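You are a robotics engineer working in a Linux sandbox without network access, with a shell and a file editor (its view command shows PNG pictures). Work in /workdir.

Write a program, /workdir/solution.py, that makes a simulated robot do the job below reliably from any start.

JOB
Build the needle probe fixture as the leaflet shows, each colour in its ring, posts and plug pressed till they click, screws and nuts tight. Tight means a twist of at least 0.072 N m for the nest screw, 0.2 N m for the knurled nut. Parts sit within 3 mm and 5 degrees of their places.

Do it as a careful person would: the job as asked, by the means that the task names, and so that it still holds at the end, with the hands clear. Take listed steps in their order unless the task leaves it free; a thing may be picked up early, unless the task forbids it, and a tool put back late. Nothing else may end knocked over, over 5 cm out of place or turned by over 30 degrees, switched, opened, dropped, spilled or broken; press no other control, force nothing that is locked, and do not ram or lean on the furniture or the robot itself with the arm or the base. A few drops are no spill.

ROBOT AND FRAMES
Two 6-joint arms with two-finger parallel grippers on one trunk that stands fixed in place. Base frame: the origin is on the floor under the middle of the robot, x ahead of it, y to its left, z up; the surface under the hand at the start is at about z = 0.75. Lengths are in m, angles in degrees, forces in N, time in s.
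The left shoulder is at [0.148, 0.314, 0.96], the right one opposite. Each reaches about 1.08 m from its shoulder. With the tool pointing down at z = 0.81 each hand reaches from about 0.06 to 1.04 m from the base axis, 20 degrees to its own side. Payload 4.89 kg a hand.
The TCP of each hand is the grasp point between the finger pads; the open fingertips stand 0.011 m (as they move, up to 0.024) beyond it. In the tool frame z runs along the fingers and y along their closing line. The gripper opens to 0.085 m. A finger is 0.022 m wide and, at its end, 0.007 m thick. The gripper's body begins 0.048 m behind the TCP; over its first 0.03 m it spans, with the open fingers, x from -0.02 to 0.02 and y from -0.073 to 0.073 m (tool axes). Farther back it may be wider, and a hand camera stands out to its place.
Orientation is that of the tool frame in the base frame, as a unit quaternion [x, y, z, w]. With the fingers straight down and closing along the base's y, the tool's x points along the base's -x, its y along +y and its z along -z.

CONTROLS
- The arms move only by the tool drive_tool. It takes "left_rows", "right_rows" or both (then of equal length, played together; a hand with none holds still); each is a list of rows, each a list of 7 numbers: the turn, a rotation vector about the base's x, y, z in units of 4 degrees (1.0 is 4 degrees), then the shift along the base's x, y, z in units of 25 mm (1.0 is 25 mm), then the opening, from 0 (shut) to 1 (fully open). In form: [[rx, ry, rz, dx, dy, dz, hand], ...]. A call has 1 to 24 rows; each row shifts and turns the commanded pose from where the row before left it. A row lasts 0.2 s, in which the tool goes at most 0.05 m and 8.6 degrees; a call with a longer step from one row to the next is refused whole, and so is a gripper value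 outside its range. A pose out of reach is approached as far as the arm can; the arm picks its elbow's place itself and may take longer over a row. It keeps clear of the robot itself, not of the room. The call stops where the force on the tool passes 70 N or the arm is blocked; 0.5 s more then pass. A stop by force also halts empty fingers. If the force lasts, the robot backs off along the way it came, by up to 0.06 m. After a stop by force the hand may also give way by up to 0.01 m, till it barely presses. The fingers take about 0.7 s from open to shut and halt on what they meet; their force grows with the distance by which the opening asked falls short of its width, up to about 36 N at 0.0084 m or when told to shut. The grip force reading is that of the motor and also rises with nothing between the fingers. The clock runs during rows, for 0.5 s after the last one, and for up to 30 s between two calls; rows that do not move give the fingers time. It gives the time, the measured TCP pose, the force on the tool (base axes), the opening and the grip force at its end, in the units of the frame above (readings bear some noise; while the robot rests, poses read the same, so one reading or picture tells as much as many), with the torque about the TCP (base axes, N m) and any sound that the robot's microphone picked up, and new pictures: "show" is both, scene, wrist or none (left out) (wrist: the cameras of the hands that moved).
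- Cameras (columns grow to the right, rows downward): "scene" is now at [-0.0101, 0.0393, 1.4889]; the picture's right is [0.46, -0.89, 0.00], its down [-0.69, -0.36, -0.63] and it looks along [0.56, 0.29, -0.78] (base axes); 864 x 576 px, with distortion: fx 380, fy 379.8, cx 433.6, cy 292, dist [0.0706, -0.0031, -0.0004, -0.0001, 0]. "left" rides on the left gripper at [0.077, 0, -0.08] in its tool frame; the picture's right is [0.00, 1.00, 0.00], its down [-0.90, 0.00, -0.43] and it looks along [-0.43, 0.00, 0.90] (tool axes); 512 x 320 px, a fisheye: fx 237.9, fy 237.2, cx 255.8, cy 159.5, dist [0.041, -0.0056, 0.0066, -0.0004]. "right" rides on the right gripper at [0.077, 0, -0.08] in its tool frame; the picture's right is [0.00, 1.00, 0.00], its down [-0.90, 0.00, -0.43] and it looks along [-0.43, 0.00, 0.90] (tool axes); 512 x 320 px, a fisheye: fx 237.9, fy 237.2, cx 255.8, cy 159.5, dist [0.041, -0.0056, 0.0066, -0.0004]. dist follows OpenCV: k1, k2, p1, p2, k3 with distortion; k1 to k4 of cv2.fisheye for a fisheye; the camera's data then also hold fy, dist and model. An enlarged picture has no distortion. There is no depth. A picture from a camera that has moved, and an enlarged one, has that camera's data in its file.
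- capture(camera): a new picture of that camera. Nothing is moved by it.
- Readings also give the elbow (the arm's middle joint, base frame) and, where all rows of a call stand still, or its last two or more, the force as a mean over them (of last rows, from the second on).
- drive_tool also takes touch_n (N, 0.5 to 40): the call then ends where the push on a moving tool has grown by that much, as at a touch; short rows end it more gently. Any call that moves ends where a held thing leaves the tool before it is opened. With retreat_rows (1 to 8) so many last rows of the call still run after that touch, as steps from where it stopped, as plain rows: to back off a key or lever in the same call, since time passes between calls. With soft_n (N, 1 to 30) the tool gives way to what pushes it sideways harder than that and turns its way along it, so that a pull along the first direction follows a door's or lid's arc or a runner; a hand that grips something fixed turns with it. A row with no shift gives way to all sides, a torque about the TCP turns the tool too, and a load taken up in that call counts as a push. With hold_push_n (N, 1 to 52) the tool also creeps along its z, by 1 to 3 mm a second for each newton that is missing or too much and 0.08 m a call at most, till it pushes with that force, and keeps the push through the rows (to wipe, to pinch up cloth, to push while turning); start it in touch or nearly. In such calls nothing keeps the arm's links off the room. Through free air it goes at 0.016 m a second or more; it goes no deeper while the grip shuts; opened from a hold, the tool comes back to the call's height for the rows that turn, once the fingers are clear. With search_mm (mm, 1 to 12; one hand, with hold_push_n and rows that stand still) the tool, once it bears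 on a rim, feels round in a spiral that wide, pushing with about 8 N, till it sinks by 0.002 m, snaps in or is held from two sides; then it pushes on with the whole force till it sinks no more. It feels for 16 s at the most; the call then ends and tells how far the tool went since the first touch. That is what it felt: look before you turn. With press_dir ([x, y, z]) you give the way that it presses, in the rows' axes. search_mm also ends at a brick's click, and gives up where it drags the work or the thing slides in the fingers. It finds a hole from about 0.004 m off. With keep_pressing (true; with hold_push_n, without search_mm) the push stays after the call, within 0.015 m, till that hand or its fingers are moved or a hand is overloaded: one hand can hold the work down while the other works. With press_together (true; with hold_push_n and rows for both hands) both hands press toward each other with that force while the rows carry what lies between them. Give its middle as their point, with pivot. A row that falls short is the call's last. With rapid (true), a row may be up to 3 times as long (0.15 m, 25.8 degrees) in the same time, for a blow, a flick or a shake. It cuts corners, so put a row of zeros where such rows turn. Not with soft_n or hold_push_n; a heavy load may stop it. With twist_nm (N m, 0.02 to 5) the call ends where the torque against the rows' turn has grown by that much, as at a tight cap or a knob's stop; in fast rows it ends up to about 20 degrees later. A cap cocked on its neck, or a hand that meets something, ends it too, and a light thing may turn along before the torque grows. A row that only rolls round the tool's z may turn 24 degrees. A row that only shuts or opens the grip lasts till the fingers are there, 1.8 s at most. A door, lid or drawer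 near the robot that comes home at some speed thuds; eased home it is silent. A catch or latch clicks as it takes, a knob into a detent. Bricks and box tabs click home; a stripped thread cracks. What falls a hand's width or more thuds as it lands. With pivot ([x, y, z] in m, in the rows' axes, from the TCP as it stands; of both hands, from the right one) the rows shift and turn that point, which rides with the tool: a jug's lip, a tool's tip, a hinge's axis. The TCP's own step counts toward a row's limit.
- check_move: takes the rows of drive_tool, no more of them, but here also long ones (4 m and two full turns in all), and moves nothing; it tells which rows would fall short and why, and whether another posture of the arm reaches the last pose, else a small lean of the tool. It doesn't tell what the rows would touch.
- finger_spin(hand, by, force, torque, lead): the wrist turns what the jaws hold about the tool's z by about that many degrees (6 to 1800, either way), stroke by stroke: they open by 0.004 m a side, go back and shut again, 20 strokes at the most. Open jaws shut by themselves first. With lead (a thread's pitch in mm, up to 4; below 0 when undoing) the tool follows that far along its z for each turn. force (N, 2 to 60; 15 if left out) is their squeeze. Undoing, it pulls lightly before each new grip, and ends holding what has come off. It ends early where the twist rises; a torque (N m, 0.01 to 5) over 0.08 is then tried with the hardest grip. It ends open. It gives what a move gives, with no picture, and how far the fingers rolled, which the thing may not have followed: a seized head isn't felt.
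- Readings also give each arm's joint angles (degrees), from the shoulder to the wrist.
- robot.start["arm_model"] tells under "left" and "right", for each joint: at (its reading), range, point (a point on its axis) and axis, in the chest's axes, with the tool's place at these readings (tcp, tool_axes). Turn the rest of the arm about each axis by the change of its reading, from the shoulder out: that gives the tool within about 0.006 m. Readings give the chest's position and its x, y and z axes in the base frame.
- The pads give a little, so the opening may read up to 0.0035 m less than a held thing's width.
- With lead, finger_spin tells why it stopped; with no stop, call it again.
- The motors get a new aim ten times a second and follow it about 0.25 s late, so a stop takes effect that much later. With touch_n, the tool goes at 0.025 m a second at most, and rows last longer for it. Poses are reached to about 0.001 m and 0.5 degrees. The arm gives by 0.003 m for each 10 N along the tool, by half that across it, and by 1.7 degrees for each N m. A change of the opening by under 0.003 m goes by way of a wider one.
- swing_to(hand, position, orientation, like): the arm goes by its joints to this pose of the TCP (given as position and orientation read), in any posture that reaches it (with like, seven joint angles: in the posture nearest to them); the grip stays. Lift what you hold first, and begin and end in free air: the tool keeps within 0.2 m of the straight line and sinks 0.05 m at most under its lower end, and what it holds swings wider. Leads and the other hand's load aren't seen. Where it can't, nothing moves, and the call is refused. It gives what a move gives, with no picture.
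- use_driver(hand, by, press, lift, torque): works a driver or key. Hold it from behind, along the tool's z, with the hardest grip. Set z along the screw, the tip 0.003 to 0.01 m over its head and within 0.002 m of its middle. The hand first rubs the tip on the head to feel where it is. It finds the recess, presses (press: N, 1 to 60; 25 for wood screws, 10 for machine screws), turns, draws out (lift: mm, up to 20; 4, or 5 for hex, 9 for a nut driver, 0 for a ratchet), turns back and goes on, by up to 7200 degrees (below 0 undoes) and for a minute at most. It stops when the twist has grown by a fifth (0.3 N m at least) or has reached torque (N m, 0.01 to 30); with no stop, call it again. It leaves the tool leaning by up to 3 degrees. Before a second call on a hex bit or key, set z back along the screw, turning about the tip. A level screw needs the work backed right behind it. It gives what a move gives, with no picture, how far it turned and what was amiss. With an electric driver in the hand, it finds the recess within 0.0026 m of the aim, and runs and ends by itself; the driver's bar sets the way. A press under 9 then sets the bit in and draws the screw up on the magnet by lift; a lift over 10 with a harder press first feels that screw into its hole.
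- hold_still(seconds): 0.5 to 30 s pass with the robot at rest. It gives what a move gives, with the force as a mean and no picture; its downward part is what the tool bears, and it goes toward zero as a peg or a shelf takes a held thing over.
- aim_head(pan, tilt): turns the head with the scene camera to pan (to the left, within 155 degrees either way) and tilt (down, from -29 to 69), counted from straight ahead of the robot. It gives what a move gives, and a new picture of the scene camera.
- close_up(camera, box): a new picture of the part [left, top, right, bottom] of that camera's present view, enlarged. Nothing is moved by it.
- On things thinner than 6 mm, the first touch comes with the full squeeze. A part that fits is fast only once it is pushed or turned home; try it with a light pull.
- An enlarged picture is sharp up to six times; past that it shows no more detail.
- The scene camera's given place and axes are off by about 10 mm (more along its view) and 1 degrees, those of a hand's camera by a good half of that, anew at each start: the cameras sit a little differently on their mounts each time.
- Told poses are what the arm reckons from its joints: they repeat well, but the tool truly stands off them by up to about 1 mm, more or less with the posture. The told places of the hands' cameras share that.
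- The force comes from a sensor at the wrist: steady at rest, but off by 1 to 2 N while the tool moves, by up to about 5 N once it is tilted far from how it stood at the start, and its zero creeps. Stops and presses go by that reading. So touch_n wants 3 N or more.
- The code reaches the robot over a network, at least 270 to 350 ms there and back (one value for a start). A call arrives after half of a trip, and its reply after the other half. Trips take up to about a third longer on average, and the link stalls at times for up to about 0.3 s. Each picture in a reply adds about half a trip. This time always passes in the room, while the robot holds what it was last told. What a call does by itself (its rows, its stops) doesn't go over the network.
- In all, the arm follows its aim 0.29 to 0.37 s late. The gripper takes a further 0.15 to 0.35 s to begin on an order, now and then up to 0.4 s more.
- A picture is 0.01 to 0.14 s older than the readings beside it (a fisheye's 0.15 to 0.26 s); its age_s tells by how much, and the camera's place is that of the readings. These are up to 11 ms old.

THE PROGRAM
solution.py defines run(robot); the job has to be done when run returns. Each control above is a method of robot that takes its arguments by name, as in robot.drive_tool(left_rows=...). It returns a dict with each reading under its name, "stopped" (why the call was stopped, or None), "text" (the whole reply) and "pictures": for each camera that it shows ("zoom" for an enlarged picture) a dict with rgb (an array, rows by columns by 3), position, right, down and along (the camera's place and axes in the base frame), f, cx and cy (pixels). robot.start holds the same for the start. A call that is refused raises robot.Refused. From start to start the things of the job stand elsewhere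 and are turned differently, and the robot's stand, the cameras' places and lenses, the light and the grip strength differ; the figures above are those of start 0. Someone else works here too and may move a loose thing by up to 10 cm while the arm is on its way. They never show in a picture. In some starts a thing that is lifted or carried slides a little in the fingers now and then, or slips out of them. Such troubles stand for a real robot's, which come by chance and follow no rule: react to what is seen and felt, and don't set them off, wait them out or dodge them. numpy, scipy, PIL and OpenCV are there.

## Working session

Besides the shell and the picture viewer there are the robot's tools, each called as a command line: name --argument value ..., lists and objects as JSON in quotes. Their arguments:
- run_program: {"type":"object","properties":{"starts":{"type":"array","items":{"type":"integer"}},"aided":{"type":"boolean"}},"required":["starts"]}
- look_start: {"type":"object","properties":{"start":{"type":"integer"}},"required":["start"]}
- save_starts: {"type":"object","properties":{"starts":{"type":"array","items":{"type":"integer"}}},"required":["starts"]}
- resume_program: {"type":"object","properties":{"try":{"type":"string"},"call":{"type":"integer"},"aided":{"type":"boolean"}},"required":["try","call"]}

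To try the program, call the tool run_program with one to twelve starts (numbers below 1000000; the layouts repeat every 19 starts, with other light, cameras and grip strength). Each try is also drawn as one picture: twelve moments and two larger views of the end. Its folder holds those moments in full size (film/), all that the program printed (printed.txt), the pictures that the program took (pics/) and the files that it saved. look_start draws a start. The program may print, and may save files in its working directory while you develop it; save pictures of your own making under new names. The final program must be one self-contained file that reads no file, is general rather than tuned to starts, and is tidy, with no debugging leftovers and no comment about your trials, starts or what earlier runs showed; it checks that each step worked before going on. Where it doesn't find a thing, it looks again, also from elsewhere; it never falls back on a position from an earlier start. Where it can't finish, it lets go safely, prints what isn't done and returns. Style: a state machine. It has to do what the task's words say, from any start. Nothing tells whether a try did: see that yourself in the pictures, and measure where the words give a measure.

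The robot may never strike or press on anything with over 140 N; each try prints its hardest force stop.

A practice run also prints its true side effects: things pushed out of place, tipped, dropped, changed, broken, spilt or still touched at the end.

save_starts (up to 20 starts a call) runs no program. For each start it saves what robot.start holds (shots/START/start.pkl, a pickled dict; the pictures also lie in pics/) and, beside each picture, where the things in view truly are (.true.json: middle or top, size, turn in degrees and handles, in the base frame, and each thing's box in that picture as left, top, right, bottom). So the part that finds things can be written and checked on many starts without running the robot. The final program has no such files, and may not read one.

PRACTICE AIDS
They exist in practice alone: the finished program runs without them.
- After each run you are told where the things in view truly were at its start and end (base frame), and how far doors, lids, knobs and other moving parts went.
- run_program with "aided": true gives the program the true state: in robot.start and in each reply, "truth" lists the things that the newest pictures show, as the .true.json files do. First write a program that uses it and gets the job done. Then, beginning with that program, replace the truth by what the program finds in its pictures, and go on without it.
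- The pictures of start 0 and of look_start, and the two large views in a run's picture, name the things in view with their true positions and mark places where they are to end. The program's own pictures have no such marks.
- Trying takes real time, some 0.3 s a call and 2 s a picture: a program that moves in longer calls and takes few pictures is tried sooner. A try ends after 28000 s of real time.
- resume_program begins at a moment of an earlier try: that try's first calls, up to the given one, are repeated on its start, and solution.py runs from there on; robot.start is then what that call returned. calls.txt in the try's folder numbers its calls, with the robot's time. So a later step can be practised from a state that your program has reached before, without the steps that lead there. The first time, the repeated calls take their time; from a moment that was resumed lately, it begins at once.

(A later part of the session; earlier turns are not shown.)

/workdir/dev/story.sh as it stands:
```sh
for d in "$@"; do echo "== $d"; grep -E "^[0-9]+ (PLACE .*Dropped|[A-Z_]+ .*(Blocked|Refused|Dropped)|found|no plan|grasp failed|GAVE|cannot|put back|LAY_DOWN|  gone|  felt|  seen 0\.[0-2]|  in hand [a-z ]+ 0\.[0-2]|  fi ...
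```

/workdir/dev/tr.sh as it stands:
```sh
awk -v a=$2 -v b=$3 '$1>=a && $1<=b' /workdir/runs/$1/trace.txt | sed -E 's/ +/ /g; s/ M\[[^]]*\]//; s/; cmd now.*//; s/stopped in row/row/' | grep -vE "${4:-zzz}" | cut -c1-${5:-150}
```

run_program --starts '[310,313,317,321]' --aided true

```text
start 310: the program ran to its end; ended at 2074 s after 639 calls; force stops 0; side effects: none; picture: runs/037_start310/film.png
truly, at the start (base frame, m): board nest middle [0.516, 0.638, 0.756], turned 99.0 degrees; target board middle [0.802, 0.641, 0.765], turned -162.0 degrees; probe bridge middle [0.507, 0.606, 0.769], turned -66.0 degrees; red needle probe middle [0.702, 0.179, 0.783], turned -109.0 degrees; yellow needle probe middle [0.65, 0.159, 0.783], turned -109.0 degrees; green needle probe middle [0.678, 0.111, 0.783], turned -109.0 degrees; white needle probe middle [0.674, 0.227, 0.783], turned -109.0 degrees; black needle probe middle [0.638, 0.125, 0.783], turned -109.0 degrees; green needle probe middle [0.714, 0.213, 0.783], turned -109.0 degrees; red needle probe middle [0.662, 0.193, 0.783], turned -109.0 degrees; yellow needle probe middle [0.69, 0.145, 0.783], turned -109.0 degrees; spacer sleeve middle [0.625, 0.512, 0.765], turned 8.0 degrees; spacer sleeve middle [0.674, 0.545, 0.765], turned -34.0 degrees; nest screw middle [0.581, 0.146, 0.758], turned -140.0 degrees; knurled nut middle [0.541, 0.108, 0.757], turned -132.0 degrees; knurled nut middle [0.891, 0.057, 0.757], turned -154.0 degrees
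truly, at the end (base frame, m): board nest middle [0.73, 0.4, 0.769], turned 90.0 degrees; target board middle [0.802, 0.641, 0.765], turned -162.0 degrees; probe bridge middle [0.508, 0.429, 0.756], turned 0.0 degrees; red needle probe middle [0.702, 0.179, 0.783], turned -109.0 degrees; yellow needle probe middle [0.65, 0.159, 0.783], turned -109.0 degrees; green needle probe middle [0.678, 0.111, 0.783], turned -109.0 degrees; white needle probe middle [0.674, 0.227, 0.783], turned -109.0 degrees; black needle probe middle [0.638, 0.125, 0.783], turned -109.0 degrees; green needle probe middle [0.714, 0.213, 0.783], turned -109.0 degrees; red needle probe middle [0.662, 0.193, 0.783], turned -109.0 degrees; yellow needle probe middle [0.69, 0.145, 0.783], turned -109.0 degrees; spacer sleeve middle [0.632, 0.481, 0.765], turned -148.0 degrees; spacer sleeve middle [0.674, 0.545, 0.765], turned -34.0 degrees; nest screw middle [0.73, 0.344, 0.77], turned 139.0 degrees; nest screw middle [0.73, 0.456, 0.77], turned 112.0 degrees; knurled nut middle [0.541, 0.108, 0.757], turned -132.0 degrees
Not done: fit the board, fit the sleeve, fit the sleeve, fit the bridge, fit the nut, fit the nut, fit the black probe, fit the green probe, fit the red probe, fit the yellow probe, fit the red probe, fit the yellow probe, fit the green probe, fit the white probe, fit the plug, fit the black post, fit the red post
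sim 2074 real 2155 cpu 674

start 313: the program ran to its end; ended at 1662 s after 476 calls; force stops 0; side effects: none; picture: runs/037_start313/film.png
truly, at the start (base frame, m): board nest middle [0.579, 0.605, 0.756], turned 36.0 degrees; target board middle [0.528, 0.688, 0.758], turned 153.0 degrees; probe bridge middle [0.822, 0.585, 0.763], turned 98.0 degrees; red needle probe middle [0.72, 0.165, 0.783], turned -90.0 degrees; yellow needle probe middle [0.678, 0.129, 0.783], turned -90.0 degrees; green needle probe middle [0.719, 0.093, 0.783], turned -90.0 degrees; white needle probe middle [0.678, 0.201, 0.783], turned -90.0 degrees; black needle probe middle [0.677, 0.093, 0.783], turned -90.0 degrees; green needle probe middle [0.72, 0.201, 0.783], turned -90.0 degrees; red needle probe middle [0.678, 0.165, 0.783], turned -90.0 degrees; yellow needle probe middle [0.72, 0.129, 0.783], turned -90.0 degrees; spacer sleeve middle [0.861, 0.437, 0.765], turned 31.0 degrees; spacer sleeve middle [0.594, 0.432, 0.765], turned 148.0 degrees; knurled nut middle [0.566, 0.122, 0.757], turned -75.0 degrees; knurled nut middle [0.852, 0.012, 0.757], turned -160.0 degrees; red binding post middle [0.66, 0.004, 0.765], turned -133.0 degrees
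truly, at the end (base frame, m): board nest middle [0.731, 0.35, 0.769], turned 90.0 degrees; target board middle [0.528, 0.688, 0.758], turned 153.0 degrees; probe bridge middle [0.78, 0.795, 0.756], turned -180.0 degrees; red needle probe middle [0.72, 0.165, 0.783], turned -90.0 degrees; yellow needle probe middle [0.678, 0.129, 0.783], turned -90.0 degrees; green needle probe middle [0.719, 0.093, 0.783], turned -90.0 degrees; white needle probe middle [0.678, 0.201, 0.783], turned -90.0 degrees; black needle probe middle [0.677, 0.093, 0.783], turned -90.0 degrees; green needle probe middle [0.72, 0.201, 0.783], turned -90.0 degrees; red needle probe middle [0.678, 0.165, 0.783], turned -90.0 degrees; yellow needle probe middle [0.72, 0.129, 0.783], turned -90.0 degrees; spacer sleeve middle [0.861, 0.437, 0.765], turned 31.0 degrees; spacer sleeve middle [0.594, 0.432, 0.765], turned 148.0 degrees; knurled nut middle [0.566, 0.122, 0.757], turned -75.0 degrees; knurled nut middle [0.852, 0.012, 0.757], turned -160.0 degrees; red binding post middle [0.66, 0.004, 0.765], turned -133.0 degrees
Not done: fit the screw, tighten the screws, fit the board, fit the sleeve, fit the sleeve, fit the bridge, fit the nut, fit the nut, fit the black probe, fit the green probe, fit the red probe, fit the yellow probe, fit the red probe, fit the yellow probe, fit the green probe, fit the white probe, fit the plug, fit the black post, fit the red post
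sim 1662 real 1754 cpu 649

start 317: the program ran to its end; ended at 1438 s after 467 calls; force stops 0; side effects: none; picture: runs/037_start317/film.png
truly, at the start (base frame, m): board nest middle [0.498, 0.492, 0.756], turned 171.0 degrees; target board middle [0.538, 0.779, 0.765], turned 167.0 degrees; probe bridge middle [0.518, 0.485, 0.769], turned 99.0 degrees; red needle probe middle [0.631, 0.127, 0.783], turned -69.0 degrees; yellow needle probe middle [0.605, 0.078, 0.783], turned -69.0 degrees; green needle probe middle [0.657, 0.06, 0.783], turned -69.0 degrees; white needle probe middle [0.579, 0.146, 0.783], turned -69.0 degrees; black needle probe middle [0.617, 0.045, 0.783], turned -69.0 degrees; green needle probe middle [0.618, 0.161, 0.783], turned -69.0 degrees; red needle probe middle [0.592, 0.112, 0.783], turned -69.0 degrees; yellow needle probe middle [0.644, 0.093, 0.783], turned -69.0 degrees; spacer sleeve middle [0.802, 0.572, 0.765], turned -119.0 degrees; spacer sleeve middle [0.593, 0.542, 0.765], turned -27.0 degrees; knurled nut middle [0.888, 0.0, 0.757], turned 80.0 degrees; knurled nut middle [0.516, 0.305, 0.757], turned -32.0 degrees; red binding post middle [0.791, 0.354, 0.765], turned -148.0 degrees
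truly, at the end (base frame, m): board nest middle [0.681, 0.35, 0.769], turned 90.0 degrees; target board middle [0.489, 0.603, 0.758], turned 180.0 degrees; probe bridge middle [0.812, 0.763, 0.756], turned 180.0 degrees; red needle probe middle [0.631, 0.127, 0.783], turned -69.0 degrees; yellow needle probe middle [0.605, 0.078, 0.783], turned -69.0 degrees; green needle probe middle [0.657, 0.06, 0.783], turned -69.0 degrees; white needle probe middle [0.579, 0.146, 0.783], turned -69.0 degrees; black needle probe middle [0.617, 0.045, 0.783], turned -69.0 degrees; green needle probe middle [0.618, 0.161, 0.783], turned -69.0 degrees; red needle probe middle [0.592, 0.112, 0.783], turned -69.0 degrees; yellow needle probe middle [0.644, 0.093, 0.783], turned -69.0 degrees; spacer sleeve middle [0.802, 0.572, 0.765], turned -119.0 degrees; spacer sleeve middle [0.593, 0.542, 0.765], turned -27.0 degrees; knurled nut middle [0.888, 0.0, 0.757], turned 80.0 degrees; knurled nut middle [0.516, 0.305, 0.757], turned -32.0 degrees; red binding post middle [0.791, 0.354, 0.765], turned -148.0 degrees
Not done: tighten the screws, fit the board, fit the sleeve, fit the sleeve, fit the bridge, fit the nut, fit the nut, fit the black probe, fit the green probe, fit the red probe, fit the yellow probe, fit the red probe, fit the yellow probe, fit the green probe, fit the white probe, fit the plug, fit the black post, fit the red post
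sim 1438 real 1418 cpu 426

start 321: the program ran to its end; ended at 2627 s after 808 calls; force stops 0; side effects: none; picture: runs/037_start321/film.png
truly, at the start (base frame, m): board nest middle [0.538, 0.456, 0.756], turned -7.0 degrees; target board middle [0.587, 0.675, 0.758], turned 8.0 degrees; probe bridge middle [0.881, 0.642, 0.764], turned 24.0 degrees; red needle probe middle [0.701, 0.158, 0.783], turned -90.0 degrees; yellow needle probe middle [0.659, 0.122, 0.783], turned -90.0 degrees; green needle probe middle [0.701, 0.086, 0.783], turned -90.0 degrees; white needle probe middle [0.659, 0.194, 0.783], turned -90.0 degrees; black needle probe middle [0.659, 0.086, 0.783], turned -90.0 degrees; green needle probe middle [0.701, 0.194, 0.783], turned -90.0 degrees; red needle probe middle [0.659, 0.158, 0.783], turned -90.0 degrees; yellow needle probe middle [0.701, 0.122, 0.783], turned -90.0 degrees; spacer sleeve middle [0.623, 0.353, 0.765], turned -110.0 degrees; spacer sleeve middle [0.706, 0.545, 0.765], turned 32.0 degrees; knurled nut middle [0.565, 0.126, 0.757], turned 8.0 degrees; knurled nut middle [0.548, 0.315, 0.757], turned 92.0 degrees; red binding post middle [0.875, 0.356, 0.765], turned 57.0 degrees
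truly, at the end (base frame, m): board nest middle [0.732, 0.351, 0.769], turned -91.0 degrees; target board middle [0.587, 0.675, 0.758], turned 8.0 degrees; probe bridge middle [0.525, 0.54, 0.756], turned 0.0 degrees; red needle probe middle [0.701, 0.158, 0.783], turned -90.0 degrees; yellow needle probe middle [0.659, 0.122, 0.783], turned -90.0 degrees; green needle probe middle [0.701, 0.086, 0.783], turned -90.0 degrees; white needle probe middle [0.659, 0.194, 0.783], turned -90.0 degrees; black needle probe middle [0.659, 0.086, 0.783], turned -90.0 degrees; green needle probe middle [0.701, 0.194, 0.783], turned -90.0 degrees; red needle probe middle [0.659, 0.158, 0.783], turned -90.0 degrees; yellow needle probe middle [0.701, 0.122, 0.783], turned -90.0 degrees; spacer sleeve middle [0.641, 0.361, 0.765], turned -144.0 degrees; spacer sleeve middle [0.706, 0.545, 0.765], turned 32.0 degrees; knurled nut middle [0.565, 0.126, 0.757], turned 8.0 degrees; knurled nut middle [0.548, 0.315, 0.757], turned 92.0 degrees; red binding post middle [0.892, 0.332, 0.757], turned 45.0 degrees
Not done: tighten the screws, fit the board, fit the sleeve, fit the sleeve, fit the bridge, fit the nut, fit the nut, fit the black probe, fit the green probe, fit the red probe, fit the yellow probe, fit the red probe, fit the yellow probe, fit the green probe, fit the white probe, fit the plug, fit the black post, fit the red post
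sim 2627 real 2562 cpu 861
```

```bash
cd /workdir/dev; bash story.sh 037_start310 037_start313 037_start317 037_start321
```

```text
== 037_start310
187 found nest 1 [515 637 757] 0.32;230 nest DROP [708 424 865];268 gone sleeve;299 found nest 1 [601 543 757] 0.22;332 grasp failed nest 0 52.50;392 found nest 1 [625 622 757] 0.06;466 screw DROP [709 411 878];573 found screw 3 [650 283 754] 76.34;646 screw DROP [712 457 873];759 found screw 3 [627 329 754] 179.73;826 LAY_DOWN 1 screw;879 found screw 1 [493 293 753] 78.22;960 screw DROP [736 372 878];1269 found screw 7 [748 419 781] 0.50;1362 CARRY_DRIVER screwdriver DROP [ 729 372 1000];1403 found screwdriver 1 [835 223 765] 88.99;1483 CARRY_DRIVER screwdriver DROP [ 640 368 1005];1499 gone red post;1528 found screwdriver 1 [565 262 763] 86.37;1573 LAY_DOWN 3 screwdriver;1627 found screwdriver 1 [460 235 764 ] 86.65;1661 CARRY_DRIVER screwdriver DROP [625 361 998];1677 gone plug;1704 found screwdriver 1 [604 265 763] 86.67;1814 put back screwdriver;1898 grasp failed screwdriver -0 29.90;1944 found screwdriver 1 [605 266 763] 84.45;1971 grasp failed screwdriver 0 29.60;2016 found screwdriver 1 [602 268 763] 86.58;
== 037_start313
121 nest DROP [646 492 866];180 found nest 1 [578 605 758] 0.22;260 screw DROP [739 272 879];301 found screw 1 [749 126 761] 0.55;389 grasp failed screw 2 2.10;430 found screw 1 [745 134 754] 77.80;430 no plan screw [748 124 752] 77.80;486 found screw 1 [745 134 754] 77.72;486 no plan screw [748 124 752] 77.72;544 found screw 1 [745 134 754] 78.08;544 no plan screw [748 124 752] 78.08;683 screw DROP [733 395 878];776 found screw 2 [739 363 782] 1.48;
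== 037_start317
168 nest DROP [601 417 866];229 found nest 1 [497 491 758] 0.27;308 screw DROP [687 311 878];372 found screw 2 [696 114 761] 0.00;414 screw DROP [681 407 878];471 found screw 1 [686 351 783 ] 0.20;552 screw DROP [694 328 878];645 found screw 2 [683 359 774] 79.68;734 screw DROP [582 349 873 ];771 found screw 1 [557 405 755] 77.73;943 found screwdriver 1 [777 215 764] 86.69;984 CARRY_DRIVER screwdriver DROP [684 323 993];1026 found screwdriver 1 [752 235 766] 89.12;1053 grasp failed screwdriver -0 30.10;1099 found screwdriver 1 [753 234 766] 89.14;1127 grasp failed screwdriver -0 30.10;1174 found screwdriver 1 [754 234 766 ] 88.82;1201 grasp failed screwdriver -0 30.10;
== 037_start321
122 nest DROP [625 407 866];186 found nest 1 [538 456 757] 0.27;276 screw DROP [735 283 879];319 found screw 1 [740 117 754] 78.42;380 LAY_DOWN 1 screw;429 found screw 1 [460 316 754 ] 78.62;469 screw DROP [510 349 871];507 found screw 1 [463 331 753] 78.73;585 felt -5.59;620 screw DROP [736 307 879];1058 found screw 13 [742 337 781] 0.00;1109 screw DROP [731 295 878];1483 found screw 9 [736 313 781] 0.00;1573 CARRY_DRIVER screwdriver DROP [ 718 349 1017];1591 gone red post;1617 found screwdriver 1 [840 339 770] 93.30;1641 grasp failed screwdriver 3 47.60;1683 found screwdriver 1 [840 339 770] 93.29;1766 CARRY_DRIVER screwdriver DROP [ 695 364 1019];1783 gone sleeve;1809 found screwdriver 1 [691 428 775] 86.45;1835 grasp failed screwdriver 0 30.00;1878 found screwdriver 1 [691 427 775] 86.45;1901 grasp failed screwdriver 0 30.40;1946 found screwdriver 1 [690 427 775] 86.51;1970 grasp failed screwdriver -0 30.00;2012 found screwdriver 1 [690 427 775] 86.57;2035 grasp failed screwdriver 0 30.00;2079 found screwdriver 1 [690 427 775] 86.44;2104 grasp failed screwdriver 0 30.00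;
```

```bash
cd /workdir/dev; bash tr.sh 037_start313 301 1700 "pic|held| \. \[|base|CHOOSE|cand screw \[\]" 140 | head -120
```

```text
301 cand screw [(0.65, 749, 127, 762, 1), (0.64, 749, 127, 762, 0), (0.56, 749, 126, 761, 0), (0.38, 749, 127, 766, 176), (0.38, 749, 125, 7
301 found screw 1 [749. 126.7 761.8] 0.55
301 APPROACH 1 screw
301 makeshift 185
301 plan 14.83 aside True tool [750.5 126.7 787.1] -0.05 [ 0.1 -0.6 0. ] goal 7.50 [-0.5 -0. 0. ]
335 seen 0.77 [ 0.3 0.2 0. 0. -0. -0.2]
335 makeshift 200
335 GRASP 1 screw
389 grasp failed screw 2.11 2.10
392 SEARCH 1 screw
406 lead [744. 136. 753.9]
430 cand screw [(0.58, 745, 135, 755, 78), (0.58, 745, 135, 755, 78), (0.56, 745, 135, 755, 78), (0.38, 745, 136, 756, 172), (0.28, 744, 139
430 found screw 1 [745.2 134.6 754.7] 77.80
430 APPROACH 1 screw
430 makeshift 0
430 no plan screw [748.8 124.2 752.3] 77.80
430 SEARCH 1 screw
462 lead [744. 136. 753.9]
486 cand screw [(0.56, 745, 135, 755, 78), (0.56, 745, 135, 755, 78), (0.56, 745, 135, 755, 79), (0.37, 745, 136, 756, 172), (0.2, 738, 113,
486 found screw 1 [745.2 134.7 754.5] 77.72
486 APPROACH 1 screw
486 makeshift 0
486 no plan screw [748.8 124.2 752.1] 77.72
486 SEARCH 1 screw
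520 lead [744. 136. 753.9]
544 cand screw [(0.6, 745, 135, 754, 78), (0.6, 745, 135, 754, 78), (0.6, 745, 135, 754, 78), (0.41, 745, 136, 756, 168), (0.34, 745, 127, 7
544 found screw 1 [745.3 134.8 754.4] 78.08
544 APPROACH 1 screw
544 makeshift 0
544 no plan screw [748.8 124.4 752.1] 78.08
544 SEARCH 1 screw
580 lead [744. 136. 753.9]
604 cand screw [(0.55, 746, 135, 754, 78), (0.55, 746, 135, 754, 78), (0.51, 745, 135, 754, 80), (0.17, 738, 112, 793, 178), (0.36, 745, 136
604 lead [924. 148. 753.9]
627 lead [868. 136. 753.9]
645 cand screw [(0.31, 869, 154, 755, 96), (0.29, 869, 141, 752, 166), (0.29, 869, 141, 752, 166), (0.16, 866, 151, 774, 173), (0.2, 869, 15
645 lead [924. 212. 753.9]
659 APPROACH 1 screw
659 plan 7.22 aside False tool [826.6 327.5 786.5] 0.00 [ 0. -15. 0.] goal 90.13 [15. 0. -0.]
665 seen 0.64 [-0.1 0.7 0. 0. 0. 0. ]
665 GRASP 1 screw
678 PLACE 1 screw
683 PLACE screw Dropped('mine') [733.2 395.4 878.9]
683 RECOVER 1 screw
684 CHECK 1 screw
686 check screw 0.12 [ 0. -0. 2.4 0. 0. -0. ]
692 check screw 0.12 [ 0. -0. 0.9 0. -0. 0. ]
697 check screw 0.11 [ 0.1 -0. 4.4 -0. -0. 0. ]
705 check screw 0.13 [0.1 0.1 3.1 0. 0. 0. ]
705 check failed screw
705 SEARCH 1 screw
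722 lead [596. 432. 783.2]
739 cand screw [(0.11, 594, 433, 784, 89), (0.07, 593, 433, 784, 84), (0.07, 594, 433, 784, 88), (0.06, 594, 434, 785, 63), (0.06, 594, 433,
739 lead [740. 368. 774.4]
776 cand screw [(0.5, 740, 363, 783, 1), (0.45, 740, 363, 782, 0), (0.45, 740, 363, 782, 0), (0.24, 772, 366, 766, 172), (0.18, 771, 378, 76
776 found screw 2 [739.6 363.3 782.7] 1.48
776 APPROACH 1 screw
776 plan 7.21 aside False tool [739.8 362.7 808. ] -0.18 [ 1.4 -14.6 0. ] goal 90.05 [15. 0. -0.]
806 seen 0.62 [-0.3 0. 0. -0. -0. 0.3]
806 GRASP 1 screw
818 PLACE 1 screw
822 in hand screw 0.49 [ 0.5 0.1 -0.1 0.1 -0. -0. ]
831 seat screw -1.75
834 CHECK 1 screw
837 check screw 0.69 [-0.3 -0.1 0.5 -0. -0.2 -0. ]
837 fitted screw True 0.50
837 APPROACH 2 screw
837 plan 11.18 aside True tool [822.4 584.4 778.5] -82.38 [ 4. 0.5 -0. ] goal -0.00 [ 0. -0. 0.]
846 seen 0.85 [-0.1 0.3 0.7 0.4 -0. 0.1]
846 GRASP 2 screw
862 PLACE 2 screw
866 in hand bridge 0.78 [-1.1 0.5 0.4 0.2 -0.2 -0.2]
875 seat bridge 0.92
879 SEARCH 2 screw
895 lead [932. 464. 753.9]
902 cand screw [(0.27, 931, 461, 754, 90)]
902 lead [748. 664. 753.9]
920 cand screw [(0.23, 750, 661, 752, 113), (0.22, 750, 661, 752, 113), (0.23, 750, 658, 751, 116), (0.22, 750, 663, 750, 116), (0.21, 749, 
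920 lead [700. 492. 753.9]
951 cand screw [(0.23, 749, 521, 751, 111), (0.01, 691, 501, 779, 166), (0.12, 689, 474, 787, 167)]
951 lead [792. 664. 753.9]
976 cand screw [(0.2, 792, 655, 753, 90), (0.19, 793, 655, 752, 86), (0.22, 792, 653, 758, 93), (0.19, 791, 662, 751, 93), (0.15, 791, 648, 
1015 lead [724. 264. 823.9]
1046 cand screw [(0.3, 708, 308, 780, 171), (0.23, 771, 326, 768, 74), (0.22, 707, 308, 781, 162), (0.1, 730, 259, 824, 173), (0.18, 754, 32
1046 lead [624. 712. 753.9]
1084 cand screw [(0.26, 585, 700, 754, 78), (0.2, 620, 713, 756, 86), (0.17, 620, 712, 753, 81), (0.17, 600, 705, 752, 79), (0.14, 595, 703,
1084 lead [ 692. -236. 753.9]
1106 lead [572. 700. 753.9]
1127 cand screw [(0.04, 570, 687, 756, 165), (0.12, 557, 670, 760, 91), (0.04, 561, 676, 761, 83), (0.02, 534, 691, 771, 80), (-0.06, 558, 6
1168 lead [504. 696. 756.]
1194 cand screw [(0.2, 503, 699, 753, 112), (0.19, 502, 699, 752, 113)]
1194 lead [604. 772. 753.9]
1219 cand screw [(0.14, 595, 771, 756, 169), (0.22, 603, 759, 749, 96)]
1219 lead [560. 756. 753.9]
1242 cand screw [(0.26, 600, 771, 750, 105), (0.23, 563, 750, 753, 114), (0.24, 560, 758, 751, 103), (0.1, 573, 722, 750, 120), (0.1, 574, 7
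1242 lead [792. 516. 753.9]
1270 cand screw [(0.25, 790, 559, 754, 83), (0.22, 791, 520, 752, 89), (0.19, 791, 528, 755, 88), (0.16, 791, 526, 757, 70), (0.16, 792, 520
1305 lead [744. 136. 753.9]
1332 cand screw [(0.54, 745, 135, 755, 78), (0.54, 745, 135, 755, 78), (0.54, 745, 135, 755, 79), (0.2, 738, 112, 794, 178), (0.35, 745, 136
1332 lead [676. 296. 773.1]
1361 cand screw [(0.16, 669, 300, 774, 176), (0.16, 669, 296, 774, 170), (0.15, 669, 299, 772, 170), (0.22, 677, 300, 772, 179), (0.18, 677,
1361 lead [748. 520. 753.9]
1402 cand screw [(0.32, 749, 566, 754, 94), (0.18, 790, 525, 757, 88), (0.23, 751, 518, 751, 116), (0.21, 750, 521, 750, 113), (0.18, 749, 5
1402 lead [ 632. -260. 753.9]
1444 lead [328. 532. 753.9]
1464 cand screw [(0.28, 325, 491, 754, 84), (0.24, 299, 485, 754, 84), (0.1, 323, 546, 755, 94), (0.07, 327, 554, 753, 85), (0.14, 299, 501,
1464 lead [ 332. -164. 753.9]
1491 cand screw [(0.26, 323, -124, 754, 85), (0.21, 323, -119, 754, 80), (0.12, 325, -167, 753, 88), (0.14, 316, -186, 756, 83), (0.18, 298,
1491 lead [ 516. -128. 753.9]
1520 cand screw [(0.1, 492, -128, 754, 165), (0.09, 530, -128, 753, 174)]
1520 lead [ 480. -128. 753.9]
1541 cand screw [(0.08, 500, -128, 753, 169), (0.0, 525, -128, 754, 78)]
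1562 lead [328. 80. 753.9]
1581 cand screw [(0.12, 325, 54, 753, 86), (0.16, 325, 66, 752, 86), (0.1, 325, 44, 752, 89), (0.13, 325, 46, 751, 89), (0.1, 325, 41, 750, 
1581 lead [328. 316. 753.9]
1609 cand screw [(0.23, 325, 357, 755, 78), (0.14, 300, 314, 753, 84)]
1609 lead [328. 164. 753.9]
1633 cand screw [(0.24, 325, 206, 754, 82), (0.22, 324, 122, 754, 81), (0.12, 325, 135, 752, 86), (0.09, 326, 135, 749, 174), (0.09, 324, 12
1633 lead [564. 124. 767.7]
```

```bash
cd /workdir; wc -l src/*.py; cat src/e_arm.py
```

```text
   102 src/a_geom.py
   156 src/b_shape.py
   293 src/c_parts.py
   391 src/d_vision.py
   198 src/e_arm.py
   336 src/f_bench.py
   598 src/g_machine.py
  2074 total
# ---------------------------------------------------------------- the arm

SHOULDER = np.array([60.0, 420.0, 960.0])
SIDE_OFFSET, WRIST_OFFSET, HAND_LENGTH, LONGEST_SPAN = 134.0, 100.0, 242.0, 800.0
CLEAR_HEIGHT = TABLE + 92
WIDE_OPEN = 85.0


class Dropped(Exception):
    """The held part has left the fingers."""


class Blocked(Exception):
    """A move through free air did not get to its end."""


def arm_posture(tool):
    """For a tool pose: the arm's bearing, the span of its long links and the height of their end."""
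    wrist = tool[:3, 3] - HAND_LENGTH * tool[:3, 2] - SHOULDER
    bearing = np.arctan2(wrist[1], wrist[0]) + np.arcsin(min(SIDE_OFFSET / np.hypot(*wrist[:2]), 1))
    ahead = np.array([np.cos(bearing), np.sin(bearing), 0])
    joint = wrist - WRIST_OFFSET * unit(np.cross(tool[:3, 2], np.cross(UP, ahead)))
    return np.degrees(bearing), np.hypot(joint @ ahead, joint[2]), joint[2] + SHOULDER[2]


def heading(tool):
    """The tool's roll, counted as the wrist has to turn for it, and its lean as a rotation vector."""
    lean, bearing = swing(-UP, tool[:3, 2]), arm_posture(tool)[0]
    return bearing + wrap(yaw_of(turn(-lean) @ tool[:3, :3] @ FINGERS_DOWN) - bearing), lean


def raised(tool, load=()):
    """The pose over this one at which the hand and its load are above all on the table."""
    lowest = apply(tool, np.vstack([hand_corners(12), *load]))[:, 2].min()
    return shifted(tool, UP * max(CLEAR_HEIGHT - lowest, 0))


def strain(tool):
    """How awkward a tool pose is for the arm; infinite if it is out of reach."""
    (bearing, _, height), (roll, lean) = arm_posture(tool), heading(tool)
    span = arm_posture(shifted(tool, UP * (CLEAR_HEIGHT - TABLE)))[1]
    if not 200 < span < LONGEST_SPAN or abs(roll - bearing) > 160 or height < TABLE + 145 or tilt_of(tool) < 118:
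        return np.inf
    return abs(roll) / 90 + np.linalg.norm(lean) / 15 + 3 * ramp(span, LONGEST_SPAN - 25, LONGEST_SPAN)


def is_near(tool, other):
    return level_gap(tool[:, 3], other[:, 3]) < 45 and np.linalg.norm(rotvec_of(tool[:3, :3] @ other[:3, :3].T)) < 35


def path(start, end, step):
    """Poses from one to the other, a row apart."""
    (roll, lean), (end_roll, end_lean) = heading(start), heading(end)
    shift, angle = end[:3, 3] - start[:3, 3], abs(end_roll - roll) + np.linalg.norm(end_lean - lean)
    count = int(max(np.linalg.norm(shift) / step, angle / 8.3)) + 1
    return [pose(start[:3, 3] + part * shift,
                 turn(lean + part * (end_lean - lean)) @ turn(UP * (roll + part * (end_roll - roll))) @ FINGERS_DOWN)
            for part in np.arange(1, count + 1) / count]


class Arm:
    """The left arm. 'tool' is its measured pose and 'aim' the commanded one."""

    def __init__(self, robot):
        self.robot = robot
        self.load, self.load_width, self.clicked = (), None, False
        self.read(robot.start)
        self.aim, self.opening = self.tool, self.width
        self.lens = robot.start["pictures"]["left"]
        self.mount = inverse(self.tool) @ told_camera(self.lens)
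        self.mount_error, self.gains = np.eye(4), np.ones(3)

    def read(self, reply):
        self.tool = pose(1000 * np.array(reply["left_position"]),
                         Rotation.from_quat(reply["left_orientation"]).as_matrix())
        self.width = 1000 * reply["left_width"]
        self.stop = reply["stopped"] or ""
        self.clicked |= "heard: snap" in reply["text"]
        DEV.reply(self, reply)  #dev
        if self.stop or "out of reach" in reply["text"]:
            self.aim = self.tool
        if self.load_width and ("left the tool" in self.stop or self.width < self.load_width / 2):
            self.load, self.load_width = (), None
            raise Dropped

    def play(self, poses, openings=None, **options):
        """Runs through poses, one to a row; tells whether it was stopped on the way."""
        steps = list(zip(poses, openings or [self.opening] * len(poses)))
        for first in range(0, len(steps), 24):
            rows = []
            for target, self.opening in steps[first:first + 24]:
                rows.append([*rotvec_of(target[:3, :3] @ self.aim[:3, :3].T) / 4,
                             *(target[:3, 3] - self.aim[:3, 3]) / 25, min(self.opening / WIDE_OPEN, 1)])
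                self.aim = target
            self.read(self.robot.drive_tool(left_rows=np.round(rows, 6).tolist(), **options))
            if self.stop:
                return True
        return False

    def move(self, *targets, step=40):
        """Moves through free air by way of the targets."""
        poses = [self.aim]
        for target in targets:
            poses += path(poses[-1], target, step)
        stopped = self.play(poses[1:])
        self.aim = self.tool
        if stopped or np.linalg.norm(self.tool[:3, 3] - poses[-1][:3, 3]) > 6:
            raise Blocked

    def rise(self):
        if raised(self.aim, self.load)[2, 3] > self.aim[2, 3] + 3:
            self.move(raised(self.aim, self.load), step=12 if self.load_width else 20)

    def travel(self, target, lane):
        """Goes to the target, or over it if it is low; far moves and turns are made no farther out than the lane."""
        self.rise()
        ends = [self.aim, raised(target, self.load)]
        if not is_near(*ends):
            ends[1:1] = [shifted(end, (min(lane - end[0, 3], 0), 0, 0)) for end in ends]
        self.move(*(raised(stage, self.load) for leg in zip(ends, ends[1:]) for stage in path(*leg, 38)), step=49)

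    def lower(self, stages, force):
        """Goes straight down by stages of (height, step) till it meets this force; tells whether it did."""
        poses = [self.aim]
        for height, step in stages:
            if height < poses[-1][2, 3]:
                poses += path(poses[-1], shifted(poses[-1], UP * (height - poses[-1][2, 3])), step)
        return self.play(poses[1:], touch_n=force)

    def bear_down(self, poses, force, **options):
        """Runs through poses while pressing down with this force."""
        self.play(poses, hold_push_n=force, press_dir=[0, 0, -1], **options)
        self.aim = self.tool

    def ease_off(self):
        self.play([shifted(self.aim, UP * lift) for lift in (10, 20)])
        self.aim = self.tool

    def hold(self, corners):
        """Notes that a part with these corners (tool frame) is between the fingers."""
        self.load, self.load_width = corners, self.width

    def open_to(self, opening):
        self.load, self.load_width = (), None
        if opening != self.opening:
            self.play([self.aim], [opening])

    def shut_on(self, width):
        """Shuts the fingers on a thing of this width; tells whether it is there."""
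        if width > 20:
            self.open_to(width - 6)  # no farther yet: empty fingers reach down as they shut
        if self.width > width - 2.5:
            self.open_to(0)
        return abs(self.width - width) < 2.5

    def pinch(self):
        """Shuts the fingers by steps till they squeeze something lightly; tells whether they do."""
        while self.opening > 0 and self.width < self.opening + 1.3:
            self.open_to(max(self.opening - 3.1, 0))
        return self.width > 3.5

    def spin(self, **options):
        self.read(self.robot.finger_spin(hand="left", **options))
        self.aim, self.opening = self.tool, self.width

    def drive(self, **options):
        self.read(self.robot.use_driver(hand="left", **options))
        self.aim = self.tool

    def look(self, point, radius):
        """An enlarged picture of what lies within the radius of a point."""
        local = apply(inverse(self.tool @ self.mount @ self.mount_error), point)
        angle = np.arctan2(np.hypot(*local[:2]), local[2])
        outward = self.lens["f"] * angle * (1 + self.lens["dist"][0] * angle ** 2) * unit(local[:2])
        size = np.array(self.lens["rgb"].shape[1::-1])
        half = int(np.clip(self.lens["f"] * np.arctan2(radius, np.linalg.norm(local)), 43, size[1] / 2))
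        middle = np.clip(np.rint(outward + (self.lens["cx"], self.lens["cy"])), half, size - half).astype(int)
        reply = self.robot.close_up(camera="left", box=np.r_[middle - half, middle + half].tolist())
        DEV.picture(self, reply)  #dev
        return Picture(reply["pictures"]["zoom"], (finger_shape(self.width), self.tool), self.mount_error, self.gains)

    def outlook(self, point, roll, distance):
        """A tool pose from which the camera sees the point aslant, out of the glare and past the fingers."""
        axes = turn(UP * roll) @ turn((0, -12, 0)) @ FINGERS_DOWN
        sight = turn(UP * roll) @ turn((0, -27, 0)) @ -UP
        return pose(point - distance * sight - axes @ self.mount[:3, 3], axes)


def park_right_arm(robot):
    """Takes the right hand up and out of the way; tells whether it got there."""
    here = 1000 * np.array(robot.start["right_position"])
    for target in ((min(here[0], 500), here[1], 1100), (400, -520, 1100)):
        count = int(np.linalg.norm(target - here) / 45) + 1
        row = [0.0, 0.0, 0.0, *((target - here) / count / 25).tolist(), 1.0]
        here = 1000 * np.array(robot.drive_tool(right_rows=[row] * count)["right_position"])
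    return here[1] < -400
```

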